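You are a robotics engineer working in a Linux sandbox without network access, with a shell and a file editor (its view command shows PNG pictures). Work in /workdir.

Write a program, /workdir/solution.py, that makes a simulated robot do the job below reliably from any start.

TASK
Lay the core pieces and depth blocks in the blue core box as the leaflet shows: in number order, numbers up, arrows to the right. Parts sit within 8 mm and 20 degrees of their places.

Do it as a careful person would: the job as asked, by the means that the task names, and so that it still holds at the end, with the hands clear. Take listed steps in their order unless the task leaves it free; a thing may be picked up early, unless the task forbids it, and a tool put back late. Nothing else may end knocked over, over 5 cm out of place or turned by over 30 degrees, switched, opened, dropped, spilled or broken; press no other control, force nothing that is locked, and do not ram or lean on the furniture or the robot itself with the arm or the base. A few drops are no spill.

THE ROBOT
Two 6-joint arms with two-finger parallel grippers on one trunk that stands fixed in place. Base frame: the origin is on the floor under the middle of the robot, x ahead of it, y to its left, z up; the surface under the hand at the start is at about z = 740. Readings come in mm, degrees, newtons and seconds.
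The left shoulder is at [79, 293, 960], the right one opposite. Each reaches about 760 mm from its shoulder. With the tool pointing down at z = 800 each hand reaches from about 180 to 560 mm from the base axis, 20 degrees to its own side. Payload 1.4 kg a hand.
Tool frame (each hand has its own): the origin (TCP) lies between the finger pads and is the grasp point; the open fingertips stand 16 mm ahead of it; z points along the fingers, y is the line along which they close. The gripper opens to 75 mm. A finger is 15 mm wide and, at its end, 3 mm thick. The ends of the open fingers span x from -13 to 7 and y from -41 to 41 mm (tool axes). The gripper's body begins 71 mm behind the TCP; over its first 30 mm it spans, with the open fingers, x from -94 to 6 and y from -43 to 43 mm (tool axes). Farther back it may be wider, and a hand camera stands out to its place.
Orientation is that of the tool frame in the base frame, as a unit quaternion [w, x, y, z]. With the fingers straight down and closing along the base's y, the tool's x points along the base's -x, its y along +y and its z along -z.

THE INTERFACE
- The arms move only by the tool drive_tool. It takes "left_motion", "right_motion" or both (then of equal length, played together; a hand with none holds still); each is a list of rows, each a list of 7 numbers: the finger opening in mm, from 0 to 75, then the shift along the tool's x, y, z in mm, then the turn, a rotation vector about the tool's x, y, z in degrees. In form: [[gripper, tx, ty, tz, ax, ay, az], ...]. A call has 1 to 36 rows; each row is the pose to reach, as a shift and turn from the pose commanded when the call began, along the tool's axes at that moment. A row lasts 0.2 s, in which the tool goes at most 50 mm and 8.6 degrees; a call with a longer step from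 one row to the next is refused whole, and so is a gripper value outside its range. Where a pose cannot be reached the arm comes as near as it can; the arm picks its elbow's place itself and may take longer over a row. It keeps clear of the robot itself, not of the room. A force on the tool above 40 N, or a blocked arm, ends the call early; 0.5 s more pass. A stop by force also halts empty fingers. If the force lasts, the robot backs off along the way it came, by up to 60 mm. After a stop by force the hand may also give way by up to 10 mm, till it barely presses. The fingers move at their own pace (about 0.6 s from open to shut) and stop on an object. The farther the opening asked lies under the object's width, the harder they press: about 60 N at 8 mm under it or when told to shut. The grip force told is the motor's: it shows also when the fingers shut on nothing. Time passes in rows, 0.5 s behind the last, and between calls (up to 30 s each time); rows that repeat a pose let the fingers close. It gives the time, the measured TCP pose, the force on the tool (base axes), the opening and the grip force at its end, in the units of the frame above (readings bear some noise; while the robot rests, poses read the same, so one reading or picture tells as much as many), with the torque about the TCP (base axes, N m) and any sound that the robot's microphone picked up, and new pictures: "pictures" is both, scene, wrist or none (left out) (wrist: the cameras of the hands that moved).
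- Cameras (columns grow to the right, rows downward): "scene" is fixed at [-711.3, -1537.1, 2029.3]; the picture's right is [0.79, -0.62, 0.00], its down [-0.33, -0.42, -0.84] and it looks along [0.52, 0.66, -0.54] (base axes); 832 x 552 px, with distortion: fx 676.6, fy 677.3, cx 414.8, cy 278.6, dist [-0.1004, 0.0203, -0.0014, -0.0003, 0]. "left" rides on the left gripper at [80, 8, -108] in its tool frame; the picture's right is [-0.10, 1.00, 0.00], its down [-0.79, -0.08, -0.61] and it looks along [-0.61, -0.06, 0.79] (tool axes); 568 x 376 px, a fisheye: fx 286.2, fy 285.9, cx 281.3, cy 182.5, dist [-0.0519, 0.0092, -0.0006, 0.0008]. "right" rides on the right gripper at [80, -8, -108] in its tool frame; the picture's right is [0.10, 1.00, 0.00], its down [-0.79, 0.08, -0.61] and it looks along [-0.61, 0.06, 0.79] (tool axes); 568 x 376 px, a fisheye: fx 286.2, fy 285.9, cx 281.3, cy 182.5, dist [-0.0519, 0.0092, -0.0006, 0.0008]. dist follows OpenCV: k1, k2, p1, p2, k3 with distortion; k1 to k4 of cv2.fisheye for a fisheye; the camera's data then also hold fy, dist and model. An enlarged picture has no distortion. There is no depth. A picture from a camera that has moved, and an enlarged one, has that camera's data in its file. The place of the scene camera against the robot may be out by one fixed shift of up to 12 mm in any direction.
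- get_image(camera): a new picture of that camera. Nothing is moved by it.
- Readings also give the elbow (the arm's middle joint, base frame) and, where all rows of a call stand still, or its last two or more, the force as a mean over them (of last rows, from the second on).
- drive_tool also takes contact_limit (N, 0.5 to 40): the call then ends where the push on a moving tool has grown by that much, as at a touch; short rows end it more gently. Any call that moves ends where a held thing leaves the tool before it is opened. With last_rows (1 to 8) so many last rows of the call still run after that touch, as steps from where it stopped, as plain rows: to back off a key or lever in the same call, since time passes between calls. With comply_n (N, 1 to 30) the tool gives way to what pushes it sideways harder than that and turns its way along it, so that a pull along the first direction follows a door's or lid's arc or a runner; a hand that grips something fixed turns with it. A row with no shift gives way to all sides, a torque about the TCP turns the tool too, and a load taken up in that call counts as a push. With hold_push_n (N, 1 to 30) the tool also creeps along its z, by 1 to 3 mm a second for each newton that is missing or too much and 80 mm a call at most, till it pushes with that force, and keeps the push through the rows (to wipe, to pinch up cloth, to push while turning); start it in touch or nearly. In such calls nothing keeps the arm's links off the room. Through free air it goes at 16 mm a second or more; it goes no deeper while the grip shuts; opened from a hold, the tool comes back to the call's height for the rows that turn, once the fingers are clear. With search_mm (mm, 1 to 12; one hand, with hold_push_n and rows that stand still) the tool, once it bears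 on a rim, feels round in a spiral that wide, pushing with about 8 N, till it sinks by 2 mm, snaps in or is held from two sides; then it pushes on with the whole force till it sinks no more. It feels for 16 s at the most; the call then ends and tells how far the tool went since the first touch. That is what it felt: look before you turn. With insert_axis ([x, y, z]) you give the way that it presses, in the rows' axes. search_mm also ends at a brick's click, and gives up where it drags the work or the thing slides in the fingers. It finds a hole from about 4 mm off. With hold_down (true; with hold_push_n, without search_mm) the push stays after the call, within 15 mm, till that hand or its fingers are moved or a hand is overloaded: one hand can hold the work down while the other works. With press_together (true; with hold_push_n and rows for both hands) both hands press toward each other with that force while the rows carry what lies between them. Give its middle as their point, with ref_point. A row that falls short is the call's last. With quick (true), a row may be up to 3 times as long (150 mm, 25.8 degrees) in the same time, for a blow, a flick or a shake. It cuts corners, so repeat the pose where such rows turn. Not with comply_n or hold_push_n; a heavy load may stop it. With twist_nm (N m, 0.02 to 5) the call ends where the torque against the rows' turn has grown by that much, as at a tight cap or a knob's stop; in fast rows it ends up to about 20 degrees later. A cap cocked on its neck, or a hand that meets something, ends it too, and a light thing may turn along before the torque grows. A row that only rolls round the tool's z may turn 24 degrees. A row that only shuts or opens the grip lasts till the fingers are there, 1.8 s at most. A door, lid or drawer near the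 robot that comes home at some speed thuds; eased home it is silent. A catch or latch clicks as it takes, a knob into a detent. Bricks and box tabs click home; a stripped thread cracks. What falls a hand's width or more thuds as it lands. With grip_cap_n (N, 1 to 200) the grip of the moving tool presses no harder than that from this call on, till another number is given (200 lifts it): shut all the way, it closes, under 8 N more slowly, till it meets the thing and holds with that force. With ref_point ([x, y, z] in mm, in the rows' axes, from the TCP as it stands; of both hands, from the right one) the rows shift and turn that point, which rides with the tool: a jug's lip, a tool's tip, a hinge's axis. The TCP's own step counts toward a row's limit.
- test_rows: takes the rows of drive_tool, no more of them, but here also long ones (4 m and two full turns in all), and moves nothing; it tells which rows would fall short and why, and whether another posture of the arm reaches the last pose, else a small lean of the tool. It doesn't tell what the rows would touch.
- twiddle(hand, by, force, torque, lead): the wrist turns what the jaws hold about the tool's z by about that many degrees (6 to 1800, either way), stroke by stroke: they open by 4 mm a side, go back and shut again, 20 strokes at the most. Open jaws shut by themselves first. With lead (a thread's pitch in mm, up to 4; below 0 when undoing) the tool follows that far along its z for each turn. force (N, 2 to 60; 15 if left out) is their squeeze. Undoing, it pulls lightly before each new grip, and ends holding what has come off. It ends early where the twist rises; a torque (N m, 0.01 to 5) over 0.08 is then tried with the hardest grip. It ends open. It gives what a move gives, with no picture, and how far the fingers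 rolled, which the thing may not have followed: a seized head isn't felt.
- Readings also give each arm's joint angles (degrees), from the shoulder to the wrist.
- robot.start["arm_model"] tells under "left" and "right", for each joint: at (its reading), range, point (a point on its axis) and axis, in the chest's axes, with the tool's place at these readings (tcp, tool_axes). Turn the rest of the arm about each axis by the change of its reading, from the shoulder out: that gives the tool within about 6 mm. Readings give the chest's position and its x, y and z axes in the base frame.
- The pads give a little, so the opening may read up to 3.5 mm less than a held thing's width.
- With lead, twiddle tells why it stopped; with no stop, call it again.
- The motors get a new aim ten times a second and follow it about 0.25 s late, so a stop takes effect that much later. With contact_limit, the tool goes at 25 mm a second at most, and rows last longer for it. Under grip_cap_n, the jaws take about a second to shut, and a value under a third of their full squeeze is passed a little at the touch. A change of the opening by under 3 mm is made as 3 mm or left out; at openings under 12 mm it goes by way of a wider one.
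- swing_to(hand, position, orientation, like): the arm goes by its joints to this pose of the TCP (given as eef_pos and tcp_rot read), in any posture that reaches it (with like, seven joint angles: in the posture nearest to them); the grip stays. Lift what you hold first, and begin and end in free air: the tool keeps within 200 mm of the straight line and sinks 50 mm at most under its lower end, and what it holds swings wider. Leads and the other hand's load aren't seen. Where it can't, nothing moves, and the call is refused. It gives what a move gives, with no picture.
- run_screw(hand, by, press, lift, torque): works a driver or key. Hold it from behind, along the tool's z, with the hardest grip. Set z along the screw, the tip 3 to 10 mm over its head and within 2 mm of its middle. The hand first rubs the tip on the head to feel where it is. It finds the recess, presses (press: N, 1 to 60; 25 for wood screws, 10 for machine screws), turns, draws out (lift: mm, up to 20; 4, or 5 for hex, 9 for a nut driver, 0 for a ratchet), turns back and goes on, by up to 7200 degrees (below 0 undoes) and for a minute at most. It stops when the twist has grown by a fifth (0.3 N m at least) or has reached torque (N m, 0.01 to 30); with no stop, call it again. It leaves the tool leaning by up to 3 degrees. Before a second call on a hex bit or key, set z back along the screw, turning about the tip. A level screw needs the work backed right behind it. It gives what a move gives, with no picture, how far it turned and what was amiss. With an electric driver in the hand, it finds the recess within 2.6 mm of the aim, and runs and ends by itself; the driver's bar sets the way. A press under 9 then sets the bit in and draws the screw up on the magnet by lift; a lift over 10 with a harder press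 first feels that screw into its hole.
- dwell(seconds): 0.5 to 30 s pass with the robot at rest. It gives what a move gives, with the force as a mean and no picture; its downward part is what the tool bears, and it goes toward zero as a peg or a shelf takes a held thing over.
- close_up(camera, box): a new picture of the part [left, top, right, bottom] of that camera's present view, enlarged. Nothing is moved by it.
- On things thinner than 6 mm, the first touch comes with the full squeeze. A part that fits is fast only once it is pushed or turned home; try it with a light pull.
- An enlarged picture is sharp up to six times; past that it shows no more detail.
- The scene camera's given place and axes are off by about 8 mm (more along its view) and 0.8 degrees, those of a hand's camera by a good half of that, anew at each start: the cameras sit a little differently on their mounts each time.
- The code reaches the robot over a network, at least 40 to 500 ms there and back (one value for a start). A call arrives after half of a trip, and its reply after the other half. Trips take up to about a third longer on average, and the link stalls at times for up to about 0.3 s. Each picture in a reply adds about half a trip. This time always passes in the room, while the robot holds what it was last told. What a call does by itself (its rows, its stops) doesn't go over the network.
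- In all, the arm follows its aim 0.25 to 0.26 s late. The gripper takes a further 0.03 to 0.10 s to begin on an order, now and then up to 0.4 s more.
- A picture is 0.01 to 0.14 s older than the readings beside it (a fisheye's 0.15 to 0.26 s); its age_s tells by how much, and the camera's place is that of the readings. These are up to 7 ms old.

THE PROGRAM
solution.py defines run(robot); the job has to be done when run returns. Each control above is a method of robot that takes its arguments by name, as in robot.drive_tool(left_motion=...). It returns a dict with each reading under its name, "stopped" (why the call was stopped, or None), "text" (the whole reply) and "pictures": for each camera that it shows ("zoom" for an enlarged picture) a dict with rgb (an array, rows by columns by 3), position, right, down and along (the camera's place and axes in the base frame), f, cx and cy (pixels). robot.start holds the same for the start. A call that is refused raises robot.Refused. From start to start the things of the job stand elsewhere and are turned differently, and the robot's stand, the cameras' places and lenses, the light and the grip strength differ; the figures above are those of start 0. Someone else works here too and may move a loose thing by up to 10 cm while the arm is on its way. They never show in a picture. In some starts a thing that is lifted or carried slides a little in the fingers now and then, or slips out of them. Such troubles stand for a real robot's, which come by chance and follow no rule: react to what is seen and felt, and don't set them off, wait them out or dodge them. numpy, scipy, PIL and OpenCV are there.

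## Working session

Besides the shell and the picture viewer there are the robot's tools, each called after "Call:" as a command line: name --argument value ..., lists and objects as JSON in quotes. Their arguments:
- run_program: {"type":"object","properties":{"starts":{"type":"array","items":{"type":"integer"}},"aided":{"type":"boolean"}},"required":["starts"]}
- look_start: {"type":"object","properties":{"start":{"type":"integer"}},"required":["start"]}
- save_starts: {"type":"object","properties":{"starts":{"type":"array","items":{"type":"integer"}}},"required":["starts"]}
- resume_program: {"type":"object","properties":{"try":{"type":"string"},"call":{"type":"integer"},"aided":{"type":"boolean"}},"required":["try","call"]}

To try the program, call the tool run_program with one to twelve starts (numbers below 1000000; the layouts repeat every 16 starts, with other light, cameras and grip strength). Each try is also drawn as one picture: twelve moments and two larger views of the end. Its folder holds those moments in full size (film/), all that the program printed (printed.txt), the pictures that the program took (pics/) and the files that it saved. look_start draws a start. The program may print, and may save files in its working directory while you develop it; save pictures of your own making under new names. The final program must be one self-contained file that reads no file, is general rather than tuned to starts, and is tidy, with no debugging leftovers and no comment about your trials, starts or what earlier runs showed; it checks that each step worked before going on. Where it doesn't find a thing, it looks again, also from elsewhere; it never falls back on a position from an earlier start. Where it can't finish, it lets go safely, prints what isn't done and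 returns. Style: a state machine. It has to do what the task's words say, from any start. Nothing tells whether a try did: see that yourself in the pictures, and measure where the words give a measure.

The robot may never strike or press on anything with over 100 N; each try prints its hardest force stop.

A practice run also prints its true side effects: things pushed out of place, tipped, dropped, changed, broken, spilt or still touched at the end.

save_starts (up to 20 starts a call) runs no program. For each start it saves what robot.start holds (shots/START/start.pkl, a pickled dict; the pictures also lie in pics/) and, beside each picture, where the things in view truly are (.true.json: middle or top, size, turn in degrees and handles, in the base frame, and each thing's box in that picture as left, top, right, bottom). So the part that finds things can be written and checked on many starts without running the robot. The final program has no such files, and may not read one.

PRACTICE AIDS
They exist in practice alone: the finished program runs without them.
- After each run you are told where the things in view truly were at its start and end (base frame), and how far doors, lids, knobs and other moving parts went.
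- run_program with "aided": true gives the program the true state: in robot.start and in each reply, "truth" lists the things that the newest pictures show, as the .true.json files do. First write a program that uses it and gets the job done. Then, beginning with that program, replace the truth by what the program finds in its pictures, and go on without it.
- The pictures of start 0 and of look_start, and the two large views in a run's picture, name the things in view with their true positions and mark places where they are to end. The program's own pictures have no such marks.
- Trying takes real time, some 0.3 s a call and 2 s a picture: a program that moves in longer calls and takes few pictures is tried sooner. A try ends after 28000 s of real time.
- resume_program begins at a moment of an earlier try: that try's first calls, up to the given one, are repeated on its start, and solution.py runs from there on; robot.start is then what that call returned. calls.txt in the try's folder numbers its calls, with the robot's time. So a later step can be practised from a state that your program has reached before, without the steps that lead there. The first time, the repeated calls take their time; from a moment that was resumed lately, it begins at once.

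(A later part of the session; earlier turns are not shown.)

```bash
cd /workdir; ls; wc -l src/*; cat src/7_parts.py
```

```text
build.sh
dev
pics
runs
shots
solution.py
src
start0
    80 src/1_head.py
   144 src/2_geometry.py
   142 src/3_things.py
   202 src/4_arm.py
   197 src/5_view.py
   228 src/6_world.py
   304 src/7_parts.py
   281 src/8_plan.py
   452 src/9_job.py
  2030 total
# ----------------------------------------------------------------------- parts in view

# How far a part may be from a guess, as shifts and turns in its own frame.
SEATED = np.array([8, 2, 0.6, 20, 0.6, 1.5])
SEATED_BLOCK = np.array([8, 2, 1, 12, 4, 6])
LYING = np.array([8, 8, 8, 20, 12, 12])
HELD = np.array([4, 1.5, 2.5, 10, 6, 1.5])
HALF_TURN = turned(z=180)
LEGIBLE = 0.76
THERE = 0.65
WELL_FITTED = 0.78
BLOCK_ATTITUDES = [turned(x=roll) for roll in (0, 45, -45, 90, -90, 180)] + [turned(y=90), turned(y=-90)]


def correlation(patch, shown, template):
    """The normed cross-correlation with the template at each shift, over the shown pixels only."""
    ones = np.ones_like(template)
    count, patch_sum, patch_squares, template_sum, template_squares, products = (
        cv2.matchTemplate(image, kernel, cv2.TM_CCORR)
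        for image, kernel in ((shown, ones), (patch, ones), (patch ** 2, ones),
                              (shown, template), (shown, template ** 2), (patch, template)))
    count = count.clip(1)
    spreads = (patch_squares - patch_sum ** 2 / count) * (template_squares - template_sum ** 2 / count)
    return (products - patch_sum * template_sum / count) / np.sqrt(spreads.clip(1.0))


@dataclass
class Sighting:
    score: float
    part: Part
    pose: np.ndarray
    holder: Holder = None
    read: bool = False


class Finder:
    """Finds and measures parts in one located view."""

    def __init__(self, view, holders, parts):
        self.view, self.holders, self.parts = view, holders, parts
        self.grey = view.image.mean(-1)

    def obstacles(self, part):
        return self.holders + [other for other in self.parts if other is not part and other.known]

    def exposure(self, part, where):
        """The share of the part that the view would show, and the share of that in its colour."""
        points = apply(where, part.surface)
        weights = dot(part.areas @ where[:3, :3].T, unit(self.view.eye - points))
        points, weights = points[weights > 0], weights[weights > 0]
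        seen = weights * self.view.sees(points, self.obstacles(part))
        coloured = lookup(self.view.showing(part.material), self.view.project(points))
        return seen.sum() / weights.sum(), seen @ coloured / max(seen.sum(), 1)

    def read_mark(self, part, where, slide, roll):
        """Seek the mark near that pose; gives the likeness, or None if it is out of sight, and the pose."""
        height, width = part.template.shape
        sway = 4 if part.is_block else round(np.radians(roll) * RADIUS)
        flat = grid(np.arange(width + 4 * slide) - width / 2 - 2 * slide + 0.5,
                    np.arange(height + 4 * sway) - height / 2 - 2 * sway + 0.5) / 2
        skin = part.skin(flat)
        outward = np.array([0, 0, 1.0]) if part.is_block else skin * (0, 1, 1) / RADIUS
        pixels = self.view.project(apply(where, skin))
        facing = dot(outward, unit(local(where, self.view.eye) - skin)) > 0.2
        shown = (facing & (lookup(self.view.free, pixels) > 0.99)).astype(np.float32)
        patch = lookup(self.grey, pixels)
        patch = (patch - blurred(patch * shown, 14) / (blurred(shown, 14) + 1e-6)) * shown
        template = part.template - blurred(part.template, 14)
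        likeness = correlation(patch, shown, template)
        in_sight = cv2.matchTemplate(shown, abs(part.template) / abs(part.template).sum(), cv2.TM_CCORR)
        likeness[in_sight < 0.8] = 0
        row, column = np.unravel_index(likeness.argmax(), likeness.shape)
        along, across = column / 2 - slide, row / 2 - sway
        if likeness[row, column] > 0.6:
            change = shifted(along, across) if part.is_block else shifted(along) @ turned(-np.degrees(across / RADIUS))
            return likeness[row, column], where @ change
        ink = apply(where, part.skin(grid((-10, 0, 10), (-6, 6)).reshape(-1, 2) * (0.5 if part.is_block else 1.0)))
        blank = norm(patch) < 0.085 * norm(shown)
        hidden = (in_sight[2 * sway, 2 * slide] < (0.6 if blank else 0.97)
                  or not self.view.sees(ink, self.obstacles(part)).all())
        return None if hidden else likeness[row, column], where

    def fit(self, part, guess, spread, start=None, reaches=(5, 3, 2)):
        """The pose near the guess at which the part's edges meet those of the picture, and how well."""
        view, obstacles = self.view, self.obstacles(part)
        where = guess if start is None else start
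        for reach in reaches:
            points, tangents = view.edges(part, where, obstacles, with_mark=True)
            pixels, normals, found = view.match_edges(points, tangents, reach)
            points, pixels, normals = local(where, points[found]), pixels[found], normals[found]
            for _ in range(3):
                misses, slopes = view.misfit(apply(where, points), pixels, normals)
                rows = twist_rows(points, slopes @ where[:3, :3], 0)
                weights = trust(misses, reach) / reach ** 2
                change = np.linalg.solve(rows.T @ (rows * weights[:, None]) + np.diag(spread ** -2.0),
                                         rows.T @ (weights * misses) - twist(inv(guess) @ where) / spread ** 2)
                where = where @ pose(change[:3], change[3:])
        points, tangents = view.edges(part, where, obstacles)
        return where, view.agreement(points, tangents) * min(1, len(points) / 25)

    def nearest_seat(self, part, where, play=0.0):
        """The holder and the seated pose, up to play off the channel's middle, that would look like this pose."""
        for holder in self.holders:
            eye, inside = local(holder.pose, self.view.eye), inv(holder.pose) @ where
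            along, across, _ = eye + (inside[:3, 3] - eye) * (eye[2] - holder.seat) / (eye[2] - inside[2, 3])
            channel = min(holder.channels, key=lambda y: abs(y - across))
            if (abs(channel - across) < 14 and abs(inside[2, 3] - holder.seat) < 14 and abs(inside[0, 0]) > 0.96
                    and abs(along) + part.length / 2 < holder.half_length + 5):
                seat = holder.seat_pose(np.clip(across, channel - play, channel + play), along)
                seat = seat @ turned(z=0 if inside[0, 0] > 0 else 180)
                return holder, seat @ turned(angle_about(seat[:3, 0], seat[:3, 2], where[:3, 2]))
        return None, None

    def fit_seated(self, part, guess):
        """The best agreement, pose and holder for the part seated in the channel near the guess."""
        best = (0, guess, None)
        for play in (3, 0):
            holder, seat = self.nearest_seat(part, guess, play)
            if holder is not None and best[0] < WELL_FITTED:
                spread = SEATED_BLOCK if part.is_block else SEATED
                where, agreement = self.fit(part, seat, spread, self.read_mark(part, seat, 3, 15)[1])
                best = max(best, (agreement, where, holder), key=itemgetter(0))
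        return best

    def judge(self, part, where, agreement, holder=None):
        """Weigh edges, colour and mark into a score; over THERE the part is there."""
        shown, coloured = self.exposure(part, where)
        likeness = self.read_mark(part, where, 2, 6)[0]
        score = min(agreement, 2 * shown + 0.1, coloured + 0.35)
        if likeness is not None:
            score = min(score + 0.12, (score + 2 * likeness) / 2.9) if likeness > LEGIBLE else 0
        return Sighting(score, part, where, holder, likeness is not None)

    def measure(self, part, guess, may_be_loose=True):
        """The best sighting of a part that lies near the guess."""
        guess = self.read_mark(part, guess, 8, 30)[1]
        agreement, where, holder = self.fit_seated(part, guess)
        if may_be_loose and agreement < WELL_FITTED:
            loose, loose_agreement = self.fit(part, guess, LYING, reaches=(7, 5, 3, 2))
            agreement, where, holder = max((agreement, where, holder), self.fit_seated(part, loose), key=itemgetter(0))
            # Nothing floats: a part that is parallel to a channel and close over it lies in it.
            askew = holder is None or norm(np.cross(loose[:3, 0], holder.pose[:3, 0])) > 0.08
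            if askew and loose_agreement > agreement + 0.12:
                agreement, where, holder = loose_agreement, loose, None
        return self.judge(part, where, agreement, holder)

    def gaps(self, part, poses):
        """By pose, how far the part floats over all else; below zero where it sinks into something."""
        points = apply(poses, part.surface[::2])
        return np.min([body.distance(points).min(-1) for body in self.obstacles(part)]
                      + [points[..., 2].min(-1) - TABLE], 0)

    def measure_leaning(self, sighting):
        """The sighting or, if it is of a loose part, the best one among slopes at which the part would rest."""
        if sighting.holder is not None and sighting.score > THERE:
            return sighting
        part, middle = sighting.part, sighting.pose[:3, 3]
        across = unit(np.cross((0, 0, 1), sighting.pose[:3, 0]))
        depths = pose(np.outer(np.arange(40, -50, -2), unit(middle - self.view.eye)))
        sightings = [sighting]
        for slope in (0, 12, -12, 24, -24, 36, -36):
            poses = depths @ pose(middle, slope * across) @ pose(-middle) @ sighting.pose
            sightings.append(self.measure(part, poses[(self.gaps(part, poses) > -1).argmax()]))
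        for other in sightings:
            gap = self.gaps(part, other.pose)
            other.score -= max(0, (gap - 3) / 100, (-gap - 3) / 40)
        return max(sightings, key=attrgetter("score"))

    def measure_held(self, part, tool, guess):
        """The best sighting of the part between the fingers; it may have sunk, slid or, seldom, swung there."""
        best = Sighting(0, part, guess)
        for swing, slide, sink in product((0, 12, -12, 25, -25, 40, -40), (0, 14, 40), (0, 3, 6)):
            turn = tool @ shifted(z=PAD + sink) @ turned(y=swing) @ shifted(z=-PAD) @ inv(tool)
            where, agreement = self.fit(part, self.read_mark(part, turn @ guess, slide, 25)[1], HELD)
            read = (self.read_mark(part, where, 2, 6)[0] or 0) > LEGIBLE
            score = min(agreement, self.exposure(part, where)[1] + 0.35) + (0.1 if read else -0.1) - abs(swing) / 500
            if score > best.score + 0.03:
                best = Sighting(score, part, where, read=read)
            if best.score > WELL_FITTED + 0.1:
                break
        return best

    def confirm(self, part):
        """Measure the part that the view was taken for; if it is not where it was, it is lost."""
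        sighting = self.measure_leaning(self.measure(part, part.pose))
        if sighting.score > THERE:
            self.accept(sighting)
            part.guessed = not sighting.read
        else:
            part.put(None)

    def track(self, part):
        """Bring another part up to date where the view shows it well. Tells whether it may still be there."""
        shown, coloured = self.exposure(part, part.pose)
        distance = norm(part.pose[:3, 3] - self.view.eye)
        if shown < 0.45:
            return True
        if coloured < 0.3 or distance > 320 or part.holder is None:
            return coloured >= 0.3
        sighting = self.measure(part, part.pose, may_be_loose=False)
        if sighting.read and sighting.score > THERE:
            self.accept(sighting)
        return sighting.score > THERE or shown < 0.75 or distance > 260

    def accept(self, sighting):
        sighting.part.put(sighting.pose, sighting.holder)
        sighting.part.last_seen = sighting.pose[:3, 3]
        sighting.part.sighted_in = self.view
        sighting.part.guessed &= not sighting.read

    def cover(self, part, evidence, seed, attitude):
        """The place and heading near the seed at which the part best covers the evidence."""
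        best = np.r_[seed, 0]
        for shift, turn, thinning in ((18, np.arange(-180, 180, 15), 3), (6, np.arange(-12, 13, 4), 1),
                                      (2, np.arange(-3, 4, 1.5), 1)):
            shifts = np.linspace(-shift, shift, 5)
            trials = best + grid(shifts, shifts, [0], turn).reshape(-1, 4)
            poses = pose(trials[:, :3], trials[:, 3:] * (0, 0, 1)) @ attitude
            points = apply(poses, part.surface[::thinning])
            areas = part.areas[::thinning] @ poses[:, :3, :3].swapaxes(1, 2)
            weights = dot(areas, unit(self.view.eye - points)).clip(0)
            scores = dot(weights, lookup(evidence, self.view.project(points)))
            best = trials[scores.argmax()]
        return poses[scores.argmax()], scores.max() / weights[scores.argmax()].sum()

    def stands_out(self, part, where, evidence):
        """Whether the part at that pose is near, in plain view and has other colours all round it."""
        shape = np.zeros_like(evidence)
        self.view.paint(shape, apply(where, part.corners), 1)
        ring = cv2.dilate(shape, np.ones((27, 27))) > cv2.dilate(shape, np.ones((9, 9)))
        return (norm(where[:3, 3] - self.view.eye) < 300 and self.exposure(part, where)[0] > 0.75
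                and evidence[ring].mean() < -0.25)

    def identify(self, sought, evidence, seed, thorough):
        """The best sighting near the seed of a sought part, all of one material; if thorough, also by shape."""
        first = sought[0]
        where, covered = self.cover(first, evidence, seed, np.eye(4))
        if covered < 0.1:
            return None
        seats = [self.nearest_seat(first, shifted(*where[:3, 3] - holder.pose[:3, 3]) @ holder.pose)[1]
                 for holder in self.holders]
        starts = [where] + [seat for seat in seats if seat is not None][:1]
        readings = [(*self.read_mark(part, start @ turn, 8 if part.is_block else 45, 70), part)
                    for part in sought for start in starts for turn in (np.eye(4), HALF_TURN)]
        likeness, guess, part = max(readings, key=lambda reading: reading[0] or 0)
        best = self.measure_leaning(self.measure(part, guess)) if (likeness or 0) > 0.68 else None
        if best is not None and best.read and best.score > THERE:
            return best
        missing = [part for part in sought if part.pose is None]
        if not (thorough and missing):
            return None
        if first.is_block:
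            guesses = [self.cover(first, evidence, seed, attitude)[0] for attitude in BLOCK_ATTITUDES]
            guesses = [(first, shifted(*where[:3, 3]) @ turn @ shifted(*-where[:3, 3]) @ where)
                       for where in guesses for turn in (np.eye(4), HALF_TURN)]
        else:
            guesses = [(part, self.cover(part, evidence, seed, np.eye(4))[0]) for part in missing]
            guesses = [(part, where @ turn @ turned(roll)) for part, where in guesses
                       for turn in (np.eye(4), HALF_TURN) for roll in range(0, 360, 30)]
        best = self.measure_leaning(max((self.measure(*guess) for guess in guesses), key=attrgetter("score")))
        sure = best.read or (best.score > 0.72 and self.stands_out(best.part, best.pose, evidence)
                             and abs(self.gaps(best.part, best.pose)) < 6)
        return best if sure and best.score > THERE else None

    def adopt(self, sighting, sought):
        """Accept what a search has found; a guess gives way to a reading of the same spot, but not to a guess."""
        rivals = [part for part in sought if part is not sighting.part and part.pose is not None
                  and norm(part.pose[:3, 3] - sighting.pose[:3, 3]) < 35]
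        if sighting.read or not rivals:
            for part in rivals:
                part.put(None)
            sighting.part.guessed = True
            self.accept(sighting)

    def search(self, thorough):
        """Look all over the view for the parts whose place is not known, or only guessed."""
        view = self.view
        over_table = view.over_table(self.holders)
        for material in dict.fromkeys(part.material for part in self.parts if not part.known):
            tried = []
            while len(tried) < 8:
                sought = [part for part in self.parts if not part.known and part.material == material]
                unclaimed = over_table.copy()
                for part in self.parts:
                    if part.known and part.material == material:
                        view.paint(unclaimed, apply(part.pose, part.corners), 0)
                coloured = filled(view.showing(material) * view.free) * unclaimed
                density, places = view.from_above(coloured, TABLE + 32, 3.0)
                density = blurred(density, 4) - 0.8 * blurred(density, 14)
                density[norm(places - view.eye, axis=-1) > 0.7 * SIGHT] = 0
                for seed in tried:
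                    density[norm(places - seed, axis=-1) < 35] = 0
                if not sought or density.max() < 0.35:
                    break
                tried.append(places[np.unravel_index(density.argmax(), density.shape)])
                evidence = blurred((2 * coloured - 1) * view.free, 2)
                for height in (26, 60) if thorough else (26,):
                    share = (view.eye[2] - TABLE - height) / (view.eye[2] - tried[-1][2])
                    sighting = self.identify(sought, evidence, view.eye + (tried[-1] - view.eye) * share, thorough)
                    if sighting is not None:
                        self.adopt(sighting, sought)
                        break
```

```bash
cd /workdir; cat src/9_job.py
```

```text
# ----------------------------------------------------------------------------- the job

TOUCH = 14.0
PUSH = 25.0
OVER_END_WALL = 31.0
TRIES_PER_PART = 30
# Shift and turn up to which a part counts as in its place: when just laid, and later on.
WELL_LAID = (5.2, 10.0)
IN_PLACE = (6.2, 15.0)


def halves(holder):
    """The middles of the holder's two halves, at the height of the parts."""
    return apply(holder.pose, np.array([(60, 0, 25.0), (-60, 0, 25.0)]))


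def backed_off(tool):
    """The pose from which leaning fingers slip round a part, and to which they leave it, without rubbing it."""
    closing = tool[:3, 1]
    return pose(22 * unit((0, 0, 1) - closing[2] * closing)) @ tool


class State(Enum):
    SURVEY = auto()
    CHOOSE = auto()
    RELOCATE = auto()
    SEARCH = auto()
    APPROACH = auto()
    GRASP = auto()
    CARRY = auto()
    DIVERT = auto()
    LOWER = auto()
    SHIFT = auto()
    RELEASE = auto()
    INSPECT = auto()
    FINISH = auto()
    DONE = auto()


class Job:
    """The state machine: each state is the method of its name, which gives the next state."""

    def __init__(self, robot):
        self.robot = robot
        self.arms = [Arm(robot, "left"), Arm(robot, "right")]
        self.site = Site(self.arms)
        self.parts = [Part(*entry) for entry in LEAFLET]
        self.planner = Planner(self.site, self.parts)
        self.tries = dict.fromkeys(self.parts, 0)
        self.laid, self.doubted = set(), set()
        self.located, self.astray, self.relocations = True, [], 0
        self.inspected = False
        self.part = None
        self.move = None
        self.holding = False
        self.setbacks = 0
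        self.berth = None

    def run(self):
        state, refusals = State.SURVEY, 0
        while state is not State.DONE:
            try:
                state = getattr(self, state.name.lower())()
            except self.robot.Refused as refusal:
                print(f"A call was refused: {refusal}")
                refusals += 1
                if refusals > 8:
                    return self.report()
                state = State.FINISH if refusals > 5 else State.DIVERT if self.holding else state

    # Moving and looking.

    def travel_height(self):
        tops = [apply(part.pose, part.corners)[:, 2].max() for part in self.parts
                if part.pose is not None and not (self.holding and part is self.part)]
        return max(tops + [TABLE + 60]) + 58

    def travel(self, arm, tool):
        """Go there; if something stops the arm, try a higher way. Tells whether it arrived."""
        for higher in (0, 30, 60):
            if arm.travel(tool, self.travel_height() + higher):
                return True
            if self.holding and not self.has_part():
                break
        return False

    def park(self, arm):
        """Bring the arm to its side of the table, unless it is there. Tells whether it is out of the way."""
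        rest = pose((250, 490 * arm.sign, TABLE + 220)) @ turned(z=35 * arm.sign) @ DOWN
        if norm(difference(rest, arm.tool)[:3]) > 50:
            self.travel(arm, rest)
        return norm(difference(rest, arm.tool)[:3]) < 150

    def go(self, arm, tool):
        """Bring the tool there, with the other arm out of the way."""
        return all(self.park(other) for other in self.arms if other is not arm) and self.travel(arm, tool)

    def go_to_see(self, arms, point, distance, headings=(0, 90, -90), slope=8):
        """Bring the camera of the arm that does it best over the point; gives that arm, or None."""
        choices = [(*self.planner.viewpoint(arm, point, distance, headings, slope), arm) for arm in arms]
        tool, cost, arm = min(choices, key=lambda choice: choice[1] - choice[2].sign * point[1] / 1000)
        if not self.holding:
            arm.opening = 75.0
        return arm if np.isfinite(cost) and self.go(arm, tool) else None

    def find_holder(self, arms, holder, near, moved=False):
        """Look for the box or a tray from high up, first over that point and then round it."""
        for shift in ((0, 0), (0, 90), (0, -90), (-80, 0), (80, 0), (0, 180), (0, -180)):
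            arm = self.go_to_see(arms, np.r_[near + shift, TABLE], 370, (0,))
            if arm is not None and self.site.discover(self.take_view(arm), holder, self.parts, moved):
                return True
        print(f"The {holder.colour} was not found.")
        return False

    def take_view(self, arm):
        if self.holding:
            self.part.put(arm.tool @ inv(self.move.grip))
        return View(arm, arm.picture(WIDE))

    def look(self, arm, wanted=None):
        """Take a picture and bring all it shows up to date, above all the wanted part. Tells whether it showed."""
        view = self.take_view(arm)
        self.located, self.astray = self.site.locate(view, self.parts)
        if not self.located:
            return False
        finder = Finder(view, self.site.found, self.parts)
        if self.holding:
            tool = view.pose @ inv(arm.camera_mount(arm.error))
            sighting = finder.measure_held(wanted, tool, tool @ inv(self.move.grip))
            if sighting.score > THERE:
                finder.accept(sighting)
                self.move.grip = inv(sighting.pose) @ tool
        elif wanted is not None and wanted.pose is not None:
            finder.confirm(wanted)
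        for part in self.parts:
            if part is not wanted and part.pose is not None and not finder.track(part):
                self.doubted.add(part)
        finder.search(thorough=wanted is not None and wanted.pose is None)
        self.doubted -= {part for part in self.parts if part.sighted_in is view}
        return wanted is None or wanted.sighted_in is view

    # What is known of the parts.

    def worth_trying(self):
        return [part for part in self.parts if self.tries[part] < TRIES_PER_PART]

    def unsure(self):
        return [part for part in self.worth_trying() if part.pose is None or part in self.doubted]

    def offset(self, part):
        """Shift and turn of the part from its place in the leaflet, in the box's axes."""
        return twist(inv(self.site.box.seat_pose(ROWS[part.row], part.along)) @ part.pose)

    def is_home(self, part):
        if part.pose is None:
            return False
        shift, turn = IN_PLACE if part in self.laid or self.tries[part] > 5 else WELL_LAID
        offset = self.offset(part)
        return norm(offset[:3]) < shift and norm(offset[3:]) < turn

    def lies_at(self, part, target, holder):
        """Whether the part is seated so near the target that it need not leave its channel."""
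        return (part.holder is holder and norm(part.pose[:3, 3] - target[:3, 3]) < 15
                and part.pose[:3, 0] @ target[:3, 0] > 0.95)

    # The part in hand.

    def has_part(self):
        return abs(self.move.arm.gap - self.move.width + 1) < 6

    def reached(self, tool, tolerance):
        """Whether the tool has got to that pose; if not, plans avoid the pose from now on."""
        arm = self.move.arm
        miss = difference(tool, arm.tool)
        if max(norm(miss[:3]), norm(miss[3:])) > tolerance:
            self.planner.failures[arm].append(tool)
            return False
        return True

    def withdraw(self):
        """Rise from the part with open fingers, and see how it lies."""
        arm = self.move.arm
        arm.move(backed_off(arm.tool), shifted(z=HOVER - 22) @ backed_off(arm.tool), step=12)
        self.look(arm, self.part)
        return State.CHOOSE

    def dropped(self):
        """The part has left the fingers somewhere under the hand."""
        print(f"The {self.part.name} slipped out of the hand.")
        arm = self.move.arm
        self.holding = False
        self.part.put(None)
        self.part.last_seen = arm.tool[:3, 3]
        arm.set_fingers(self.move.width + 2 * RELEASE_PLAY)
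        return State.CHOOSE

    def set_back(self):
        """Something went amiss with the part in hand: try once more, then put it down elsewhere."""
        self.setbacks += 1
        return State.DIVERT if self.setbacks % 2 == 0 else State.CARRY

    def set_down(self, tool):
        """Slide the part along just over its seat, pushing back a neighbour that lies too near, and seat it."""
        arm = self.move.arm
        arm.move(shifted(z=2) @ tool, tool, contact_limit=PUSH)
        arm.settle(tool, 1.2, contact_limit=TOUCH)
        self.reached(tool, 6)
        return State.RELEASE

    def release_tool(self, where):
        """The tool's pose for letting the part go there."""
        tool = where @ self.move.grip
        return shifted(z=self.planner.headroom(self.part, tool, self.move.width)) @ tool

    def report(self):
        undone = [part.name for part in self.parts if not self.is_home(part)]
        print("Not in place: " + ", ".join(undone) if undone else "All parts lie in the box as the leaflet shows.")

    # What to move next.

    def best_move(self, part, homeward):
        return (self.planner.plan(part, part.pose, homeward)
                or self.planner.plan(part, part.pose, homeward, slack=SLACK))

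    def next_move(self, waiting):
        """The first waiting part with its move, or what has to be moved before it."""
        planner, box, part = self.planner, self.site.box, waiting[0]
        home = planner.home(part)
        if not self.lies_at(part, home, box) and planner.berth(part, home, box, True) is None:
            # A stranger goes first; between two rightful neighbours, the later one makes room.
            blockers = planner.touching(part, home) or [part]
            blocker = min(blockers, key=lambda other: (self.is_home(other), other.along < part.along))
            return blocker, self.best_move(blocker, False)
        if part.row == len(ROWS) - 1:
            # The last free channel is about to be filled: what needs it as a resting place goes first.
            for later in waiting[1:]:
                move = planner.plan(later, later.pose)
                if move is not None and (later.holder is box or not move.final) and lean_of(later.pose) < 12:
                    move = planner.plan(later, later.pose, False)
                    if move is not None and move.cost < 30:
                        return later, move
        move = self.best_move(part, True)
        loose = [other for other in planner.touching(part, part.pose) if other.holder is None]
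        return (loose[0], self.best_move(loose[0], False)) if move is None and loose else (part, move)

    # The states.

    def survey(self):
        """Find the box and the trays, and learn how each camera sits on its hand."""
        site = self.site
        site.placed.clear()
        if not self.laid:
            site.forget()
        for arm, own_tray in zip(self.arms, site.holders[1:]):
            if not self.find_holder([arm], site.box, np.array([420, 30 * arm.sign])):
                return State.FINISH
            for along in (30, 0, 60):
                point = apply(site.box.pose, np.array([-along * arm.sign, -10, 15.0]))[0]
                if not arm.knows_fingers and self.go_to_see([arm], point, 270, (0,), 32):
                    site.locate(self.take_view(arm), self.parts)
                    site.learn_fingers(View(arm, arm.picture(FINGERTIPS)))
            if not self.find_holder([arm], own_tray, np.array([420, 340 * arm.sign])):
                return State.FINISH
            for point in halves(own_tray):
                if self.go_to_see([arm], point, 230, (90, -90)):
                    self.look(arm)
        return State.CHOOSE

    def choose(self):
        """Take up the first part of the leaflet that is not in its place, or what is in its way."""
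        if self.astray:
            return State.RELOCATE
        if self.unsure():
            return State.SEARCH
        self.laid = {part for part in self.parts if self.is_home(part)}
        waiting = [part for part in self.worth_trying() if part not in self.laid]
        if not waiting:
            return State.FINISH if self.inspected else State.INSPECT
        self.inspected = False
        self.tries[waiting[0]] += 1
        if self.tries[waiting[0]] == TRIES_PER_PART // 2:
            return State.SURVEY
        self.part, self.move = self.next_move(waiting)
        if self.move is None:
            self.doubted.add(self.part)
            return State.CHOOSE
        return State.APPROACH

    def relocate(self):
        """Find the holders again that no longer show where they were; if that has not helped, start afresh."""
        astray, self.astray = self.astray, []
        self.relocations += 1
        if self.relocations % 2 == 0 and not self.holding:
            return State.SURVEY if self.relocations < 12 else State.FINISH
        for holder in astray:
            self.find_holder([self.move.arm] if self.holding else self.arms, holder, holder.pose[:2, 3], moved=True)
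        return self.set_back() if self.holding else State.CHOOSE

    def search(self):
        """Look for a doubted or lost part where it was last, then farther and farther from there."""
        part, doubted = self.unsure()[0], set(self.doubted)
        if part.last_seen is None:
            trays = sorted(self.site.holders[1:], key=lambda tray: sum(other.holder is tray for other in self.parts))
            likely = [point for tray in trays for point in halves(tray)]
        else:
            likely = [np.r_[part.last_seen[:2], TABLE + 25]]
        spots = grid((240, 360, 480, 600), np.arange(-600, 601, 150), [TABLE + 25]).reshape(-1, 3)
        stops = [(point, headings) for headings in ((90, -90), (0,)) for point in likely]
        stops += [(spot, (0, 90, -90)) for spot in sorted(spots, key=lambda spot: norm(spot - likely[0]))]
        for point, headings in stops:
            arm = self.go_to_see(self.arms, point, 230, headings)
            found = arm is not None and self.look(arm, part)
            self.doubted &= doubted
            if found or not self.located:
                self.tries[part] += not found
                return State.CHOOSE
        self.tries[part] += TRIES_PER_PART // 2
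        return State.SURVEY

    def approach(self):
        """Hover over the part and see that it still lies as planned for."""
        part, move, arm = self.part, self.move, self.move.arm
        expected, was_home = part.pose, self.is_home(part)
        plays = np.array([7, 5.5, 4.5, RELEASE_PLAY])
        clear = [min(1, self.planner.clearance(part, expected @ move.grip, move.width + 2 * play)) for play in plays]
        arm.opening = move.width + 2 * plays[np.argmax(clear >= np.max(clear) - 0.2)]
        if not self.go(arm, shifted(z=HOVER) @ expected @ move.grip):
            self.planner.failures[arm].append(expected @ move.grip)
            return State.CHOOSE
        if not self.look(arm, part):
            return State.CHOOSE
        change = difference(part.pose, expected)
        as_planned = norm(change[:3]) < 8 and norm(change[3:]) < 7 and self.is_home(part) == was_home
        return State.GRASP if as_planned else State.CHOOSE

    def grasp(self):
        """Go down round the part, shut the fingers, and check that it is between them."""
        part, move, arm = self.part, self.move, self.move.arm
        tool = part.pose @ move.grip
        arm.move(shifted(z=21) @ backed_off(tool), backed_off(tool), tool, contact_limit=TOUCH)
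        if norm(difference(tool, arm.tool)[:3]) < 6:
            arm.settle(tool, contact_limit=TOUCH)
        if self.reached(tool, 4):
            opening = arm.opening
            arm.set_fingers(0)
            if self.has_part():
                self.holding, self.setbacks, part.guessed = True, 0, False
                slip = twist(inv(tool) @ arm.tool)
                move.grip = move.grip @ pose(slip[:3] * (1, 0, 1), slip[3:] * (1, 1, 0))
                return State.SHIFT if self.lies_at(part, move.target, move.holder) else State.CARRY
            self.planner.failures[arm].append(tool)
            arm.set_fingers(opening)
        return self.withdraw()

    def carry(self):
        """Bring the part over its channel, and measure it in the fingers and its neighbours below."""
        part, move, arm = self.part, self.move, self.move.arm
        self.go(arm, shifted(z=HOVER) @ move.target @ move.grip)
        for _ in range(3):
            if not self.has_part():
                return self.dropped()
            measured = self.look(arm, part)
            possible = self.planner.adapt(part, move)
            self.berth = self.planner.berth(part, move.target, move.holder, move.final)
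            if self.setbacks >= 6:
                self.berth = self.berth or Berth(move.target, move.target, move.target)
                return State.LOWER
            if not self.located:
                return State.RELOCATE
            if self.berth is None or not possible:
                self.setbacks += 1
                return State.DIVERT
            hover = shifted(z=HOVER) @ self.berth.entry @ move.grip
            miss = difference(hover, arm.tool)
            if measured and norm(miss[:3]) < 20 and norm(miss[3:]) < 7:
                return State.LOWER
            arm.move(shifted(z=12) @ hover, hover)
        return self.set_back() if move.final else State.LOWER

    def divert(self):
        """Choose a free channel for the part in hand instead of the place that it was meant for."""
        move, part = self.move, self.part
        self.doubted |= set(self.planner.touching(part, move.target))
        self.planner.shunned.append(move.target[:3, 3])
        self.move = self.planner.plan(part, move.arm.tool @ inv(move.grip), False, move, SLACK) or move
        return State.CARRY

    def lower(self):
        """Let the part down clear of its neighbour and of the end wall, then slide it to its place."""
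        arm = self.move.arm
        final = self.release_tool(self.berth.final)
        entry, passage = (shifted(*where[:3, 3] - self.berth.final[:3, 3]) @ final
                          for where in (self.berth.entry, self.berth.passage))
        legs = [([shifted(z=HOVER - 6) @ entry, shifted(z=3) @ entry], TOUCH)]
        if norm(entry - passage) > 0.5:
            over_wall = shifted(z=OVER_END_WALL)
            legs = [([shifted(z=HOVER - 6) @ entry, over_wall @ entry], TOUCH), ([over_wall @ passage], PUSH),
                    ([shifted(z=3) @ passage], TOUCH)]
        for waypoints, limit in legs:
            arm.move(*waypoints, contact_limit=limit)
            if not self.has_part():
                return self.dropped()
            if difference(waypoints[-1], arm.tool)[2] < -5:
                return self.set_back() if self.setbacks < 6 else State.RELEASE
        return self.set_down(final)

    def shift(self):
        """Slide or roll the part without taking it out of its channel."""
        arm, target = self.move.arm, self.move.target
        self.berth = Berth(target, target, target)
        final = self.release_tool(target)
        arm.move(shifted(z=5) @ arm.tool, shifted(z=5) @ final, contact_limit=PUSH)
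        return self.set_down(final) if self.has_part() else self.dropped()

    def release(self):
        """Let go; the part counts as doubtful till it is seen again."""
        part, move, arm = self.part, self.move, self.move.arm
        arm.set_fingers(move.width + 2 * RELEASE_PLAY)
        part.put(self.berth.final, move.holder)
        part.last_seen = part.pose[:3, 3]
        self.holding, self.relocations = False, 0
        self.planner.shunned.clear()
        self.doubted.add(part)
        return self.withdraw()

    def inspect(self):
        """See every part once more; one that does not show in its place is looked at more closely."""
        self.doubted = set(self.parts)
        for along in (-115, 0, 115):
            arm = self.go_to_see(self.arms, apply(self.site.box.pose, np.array([along, 0, 30.0]))[0], 230, (90, -90))
            if arm is not None:
                self.look(arm)
        self.inspected = True
        return State.CHOOSE

    def finish(self):
        """Set down what may still be in the hand, take the arms away, and tell how things stand."""
        if self.holding:
            arm = self.move.arm
            height = (arm.tool @ inv(self.move.grip))[2, 3] - TABLE - RADIUS
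            arm.move(shifted(z=-height) @ arm.tool, contact_limit=TOUCH)
            arm.set_fingers(self.move.width + 2 * RELEASE_PLAY)
            self.holding = False
            self.part.put(None)
        for arm in self.arms:
            self.park(arm)
        self.report()
        return State.DONE


def run(robot):
    Job(robot).run()
```

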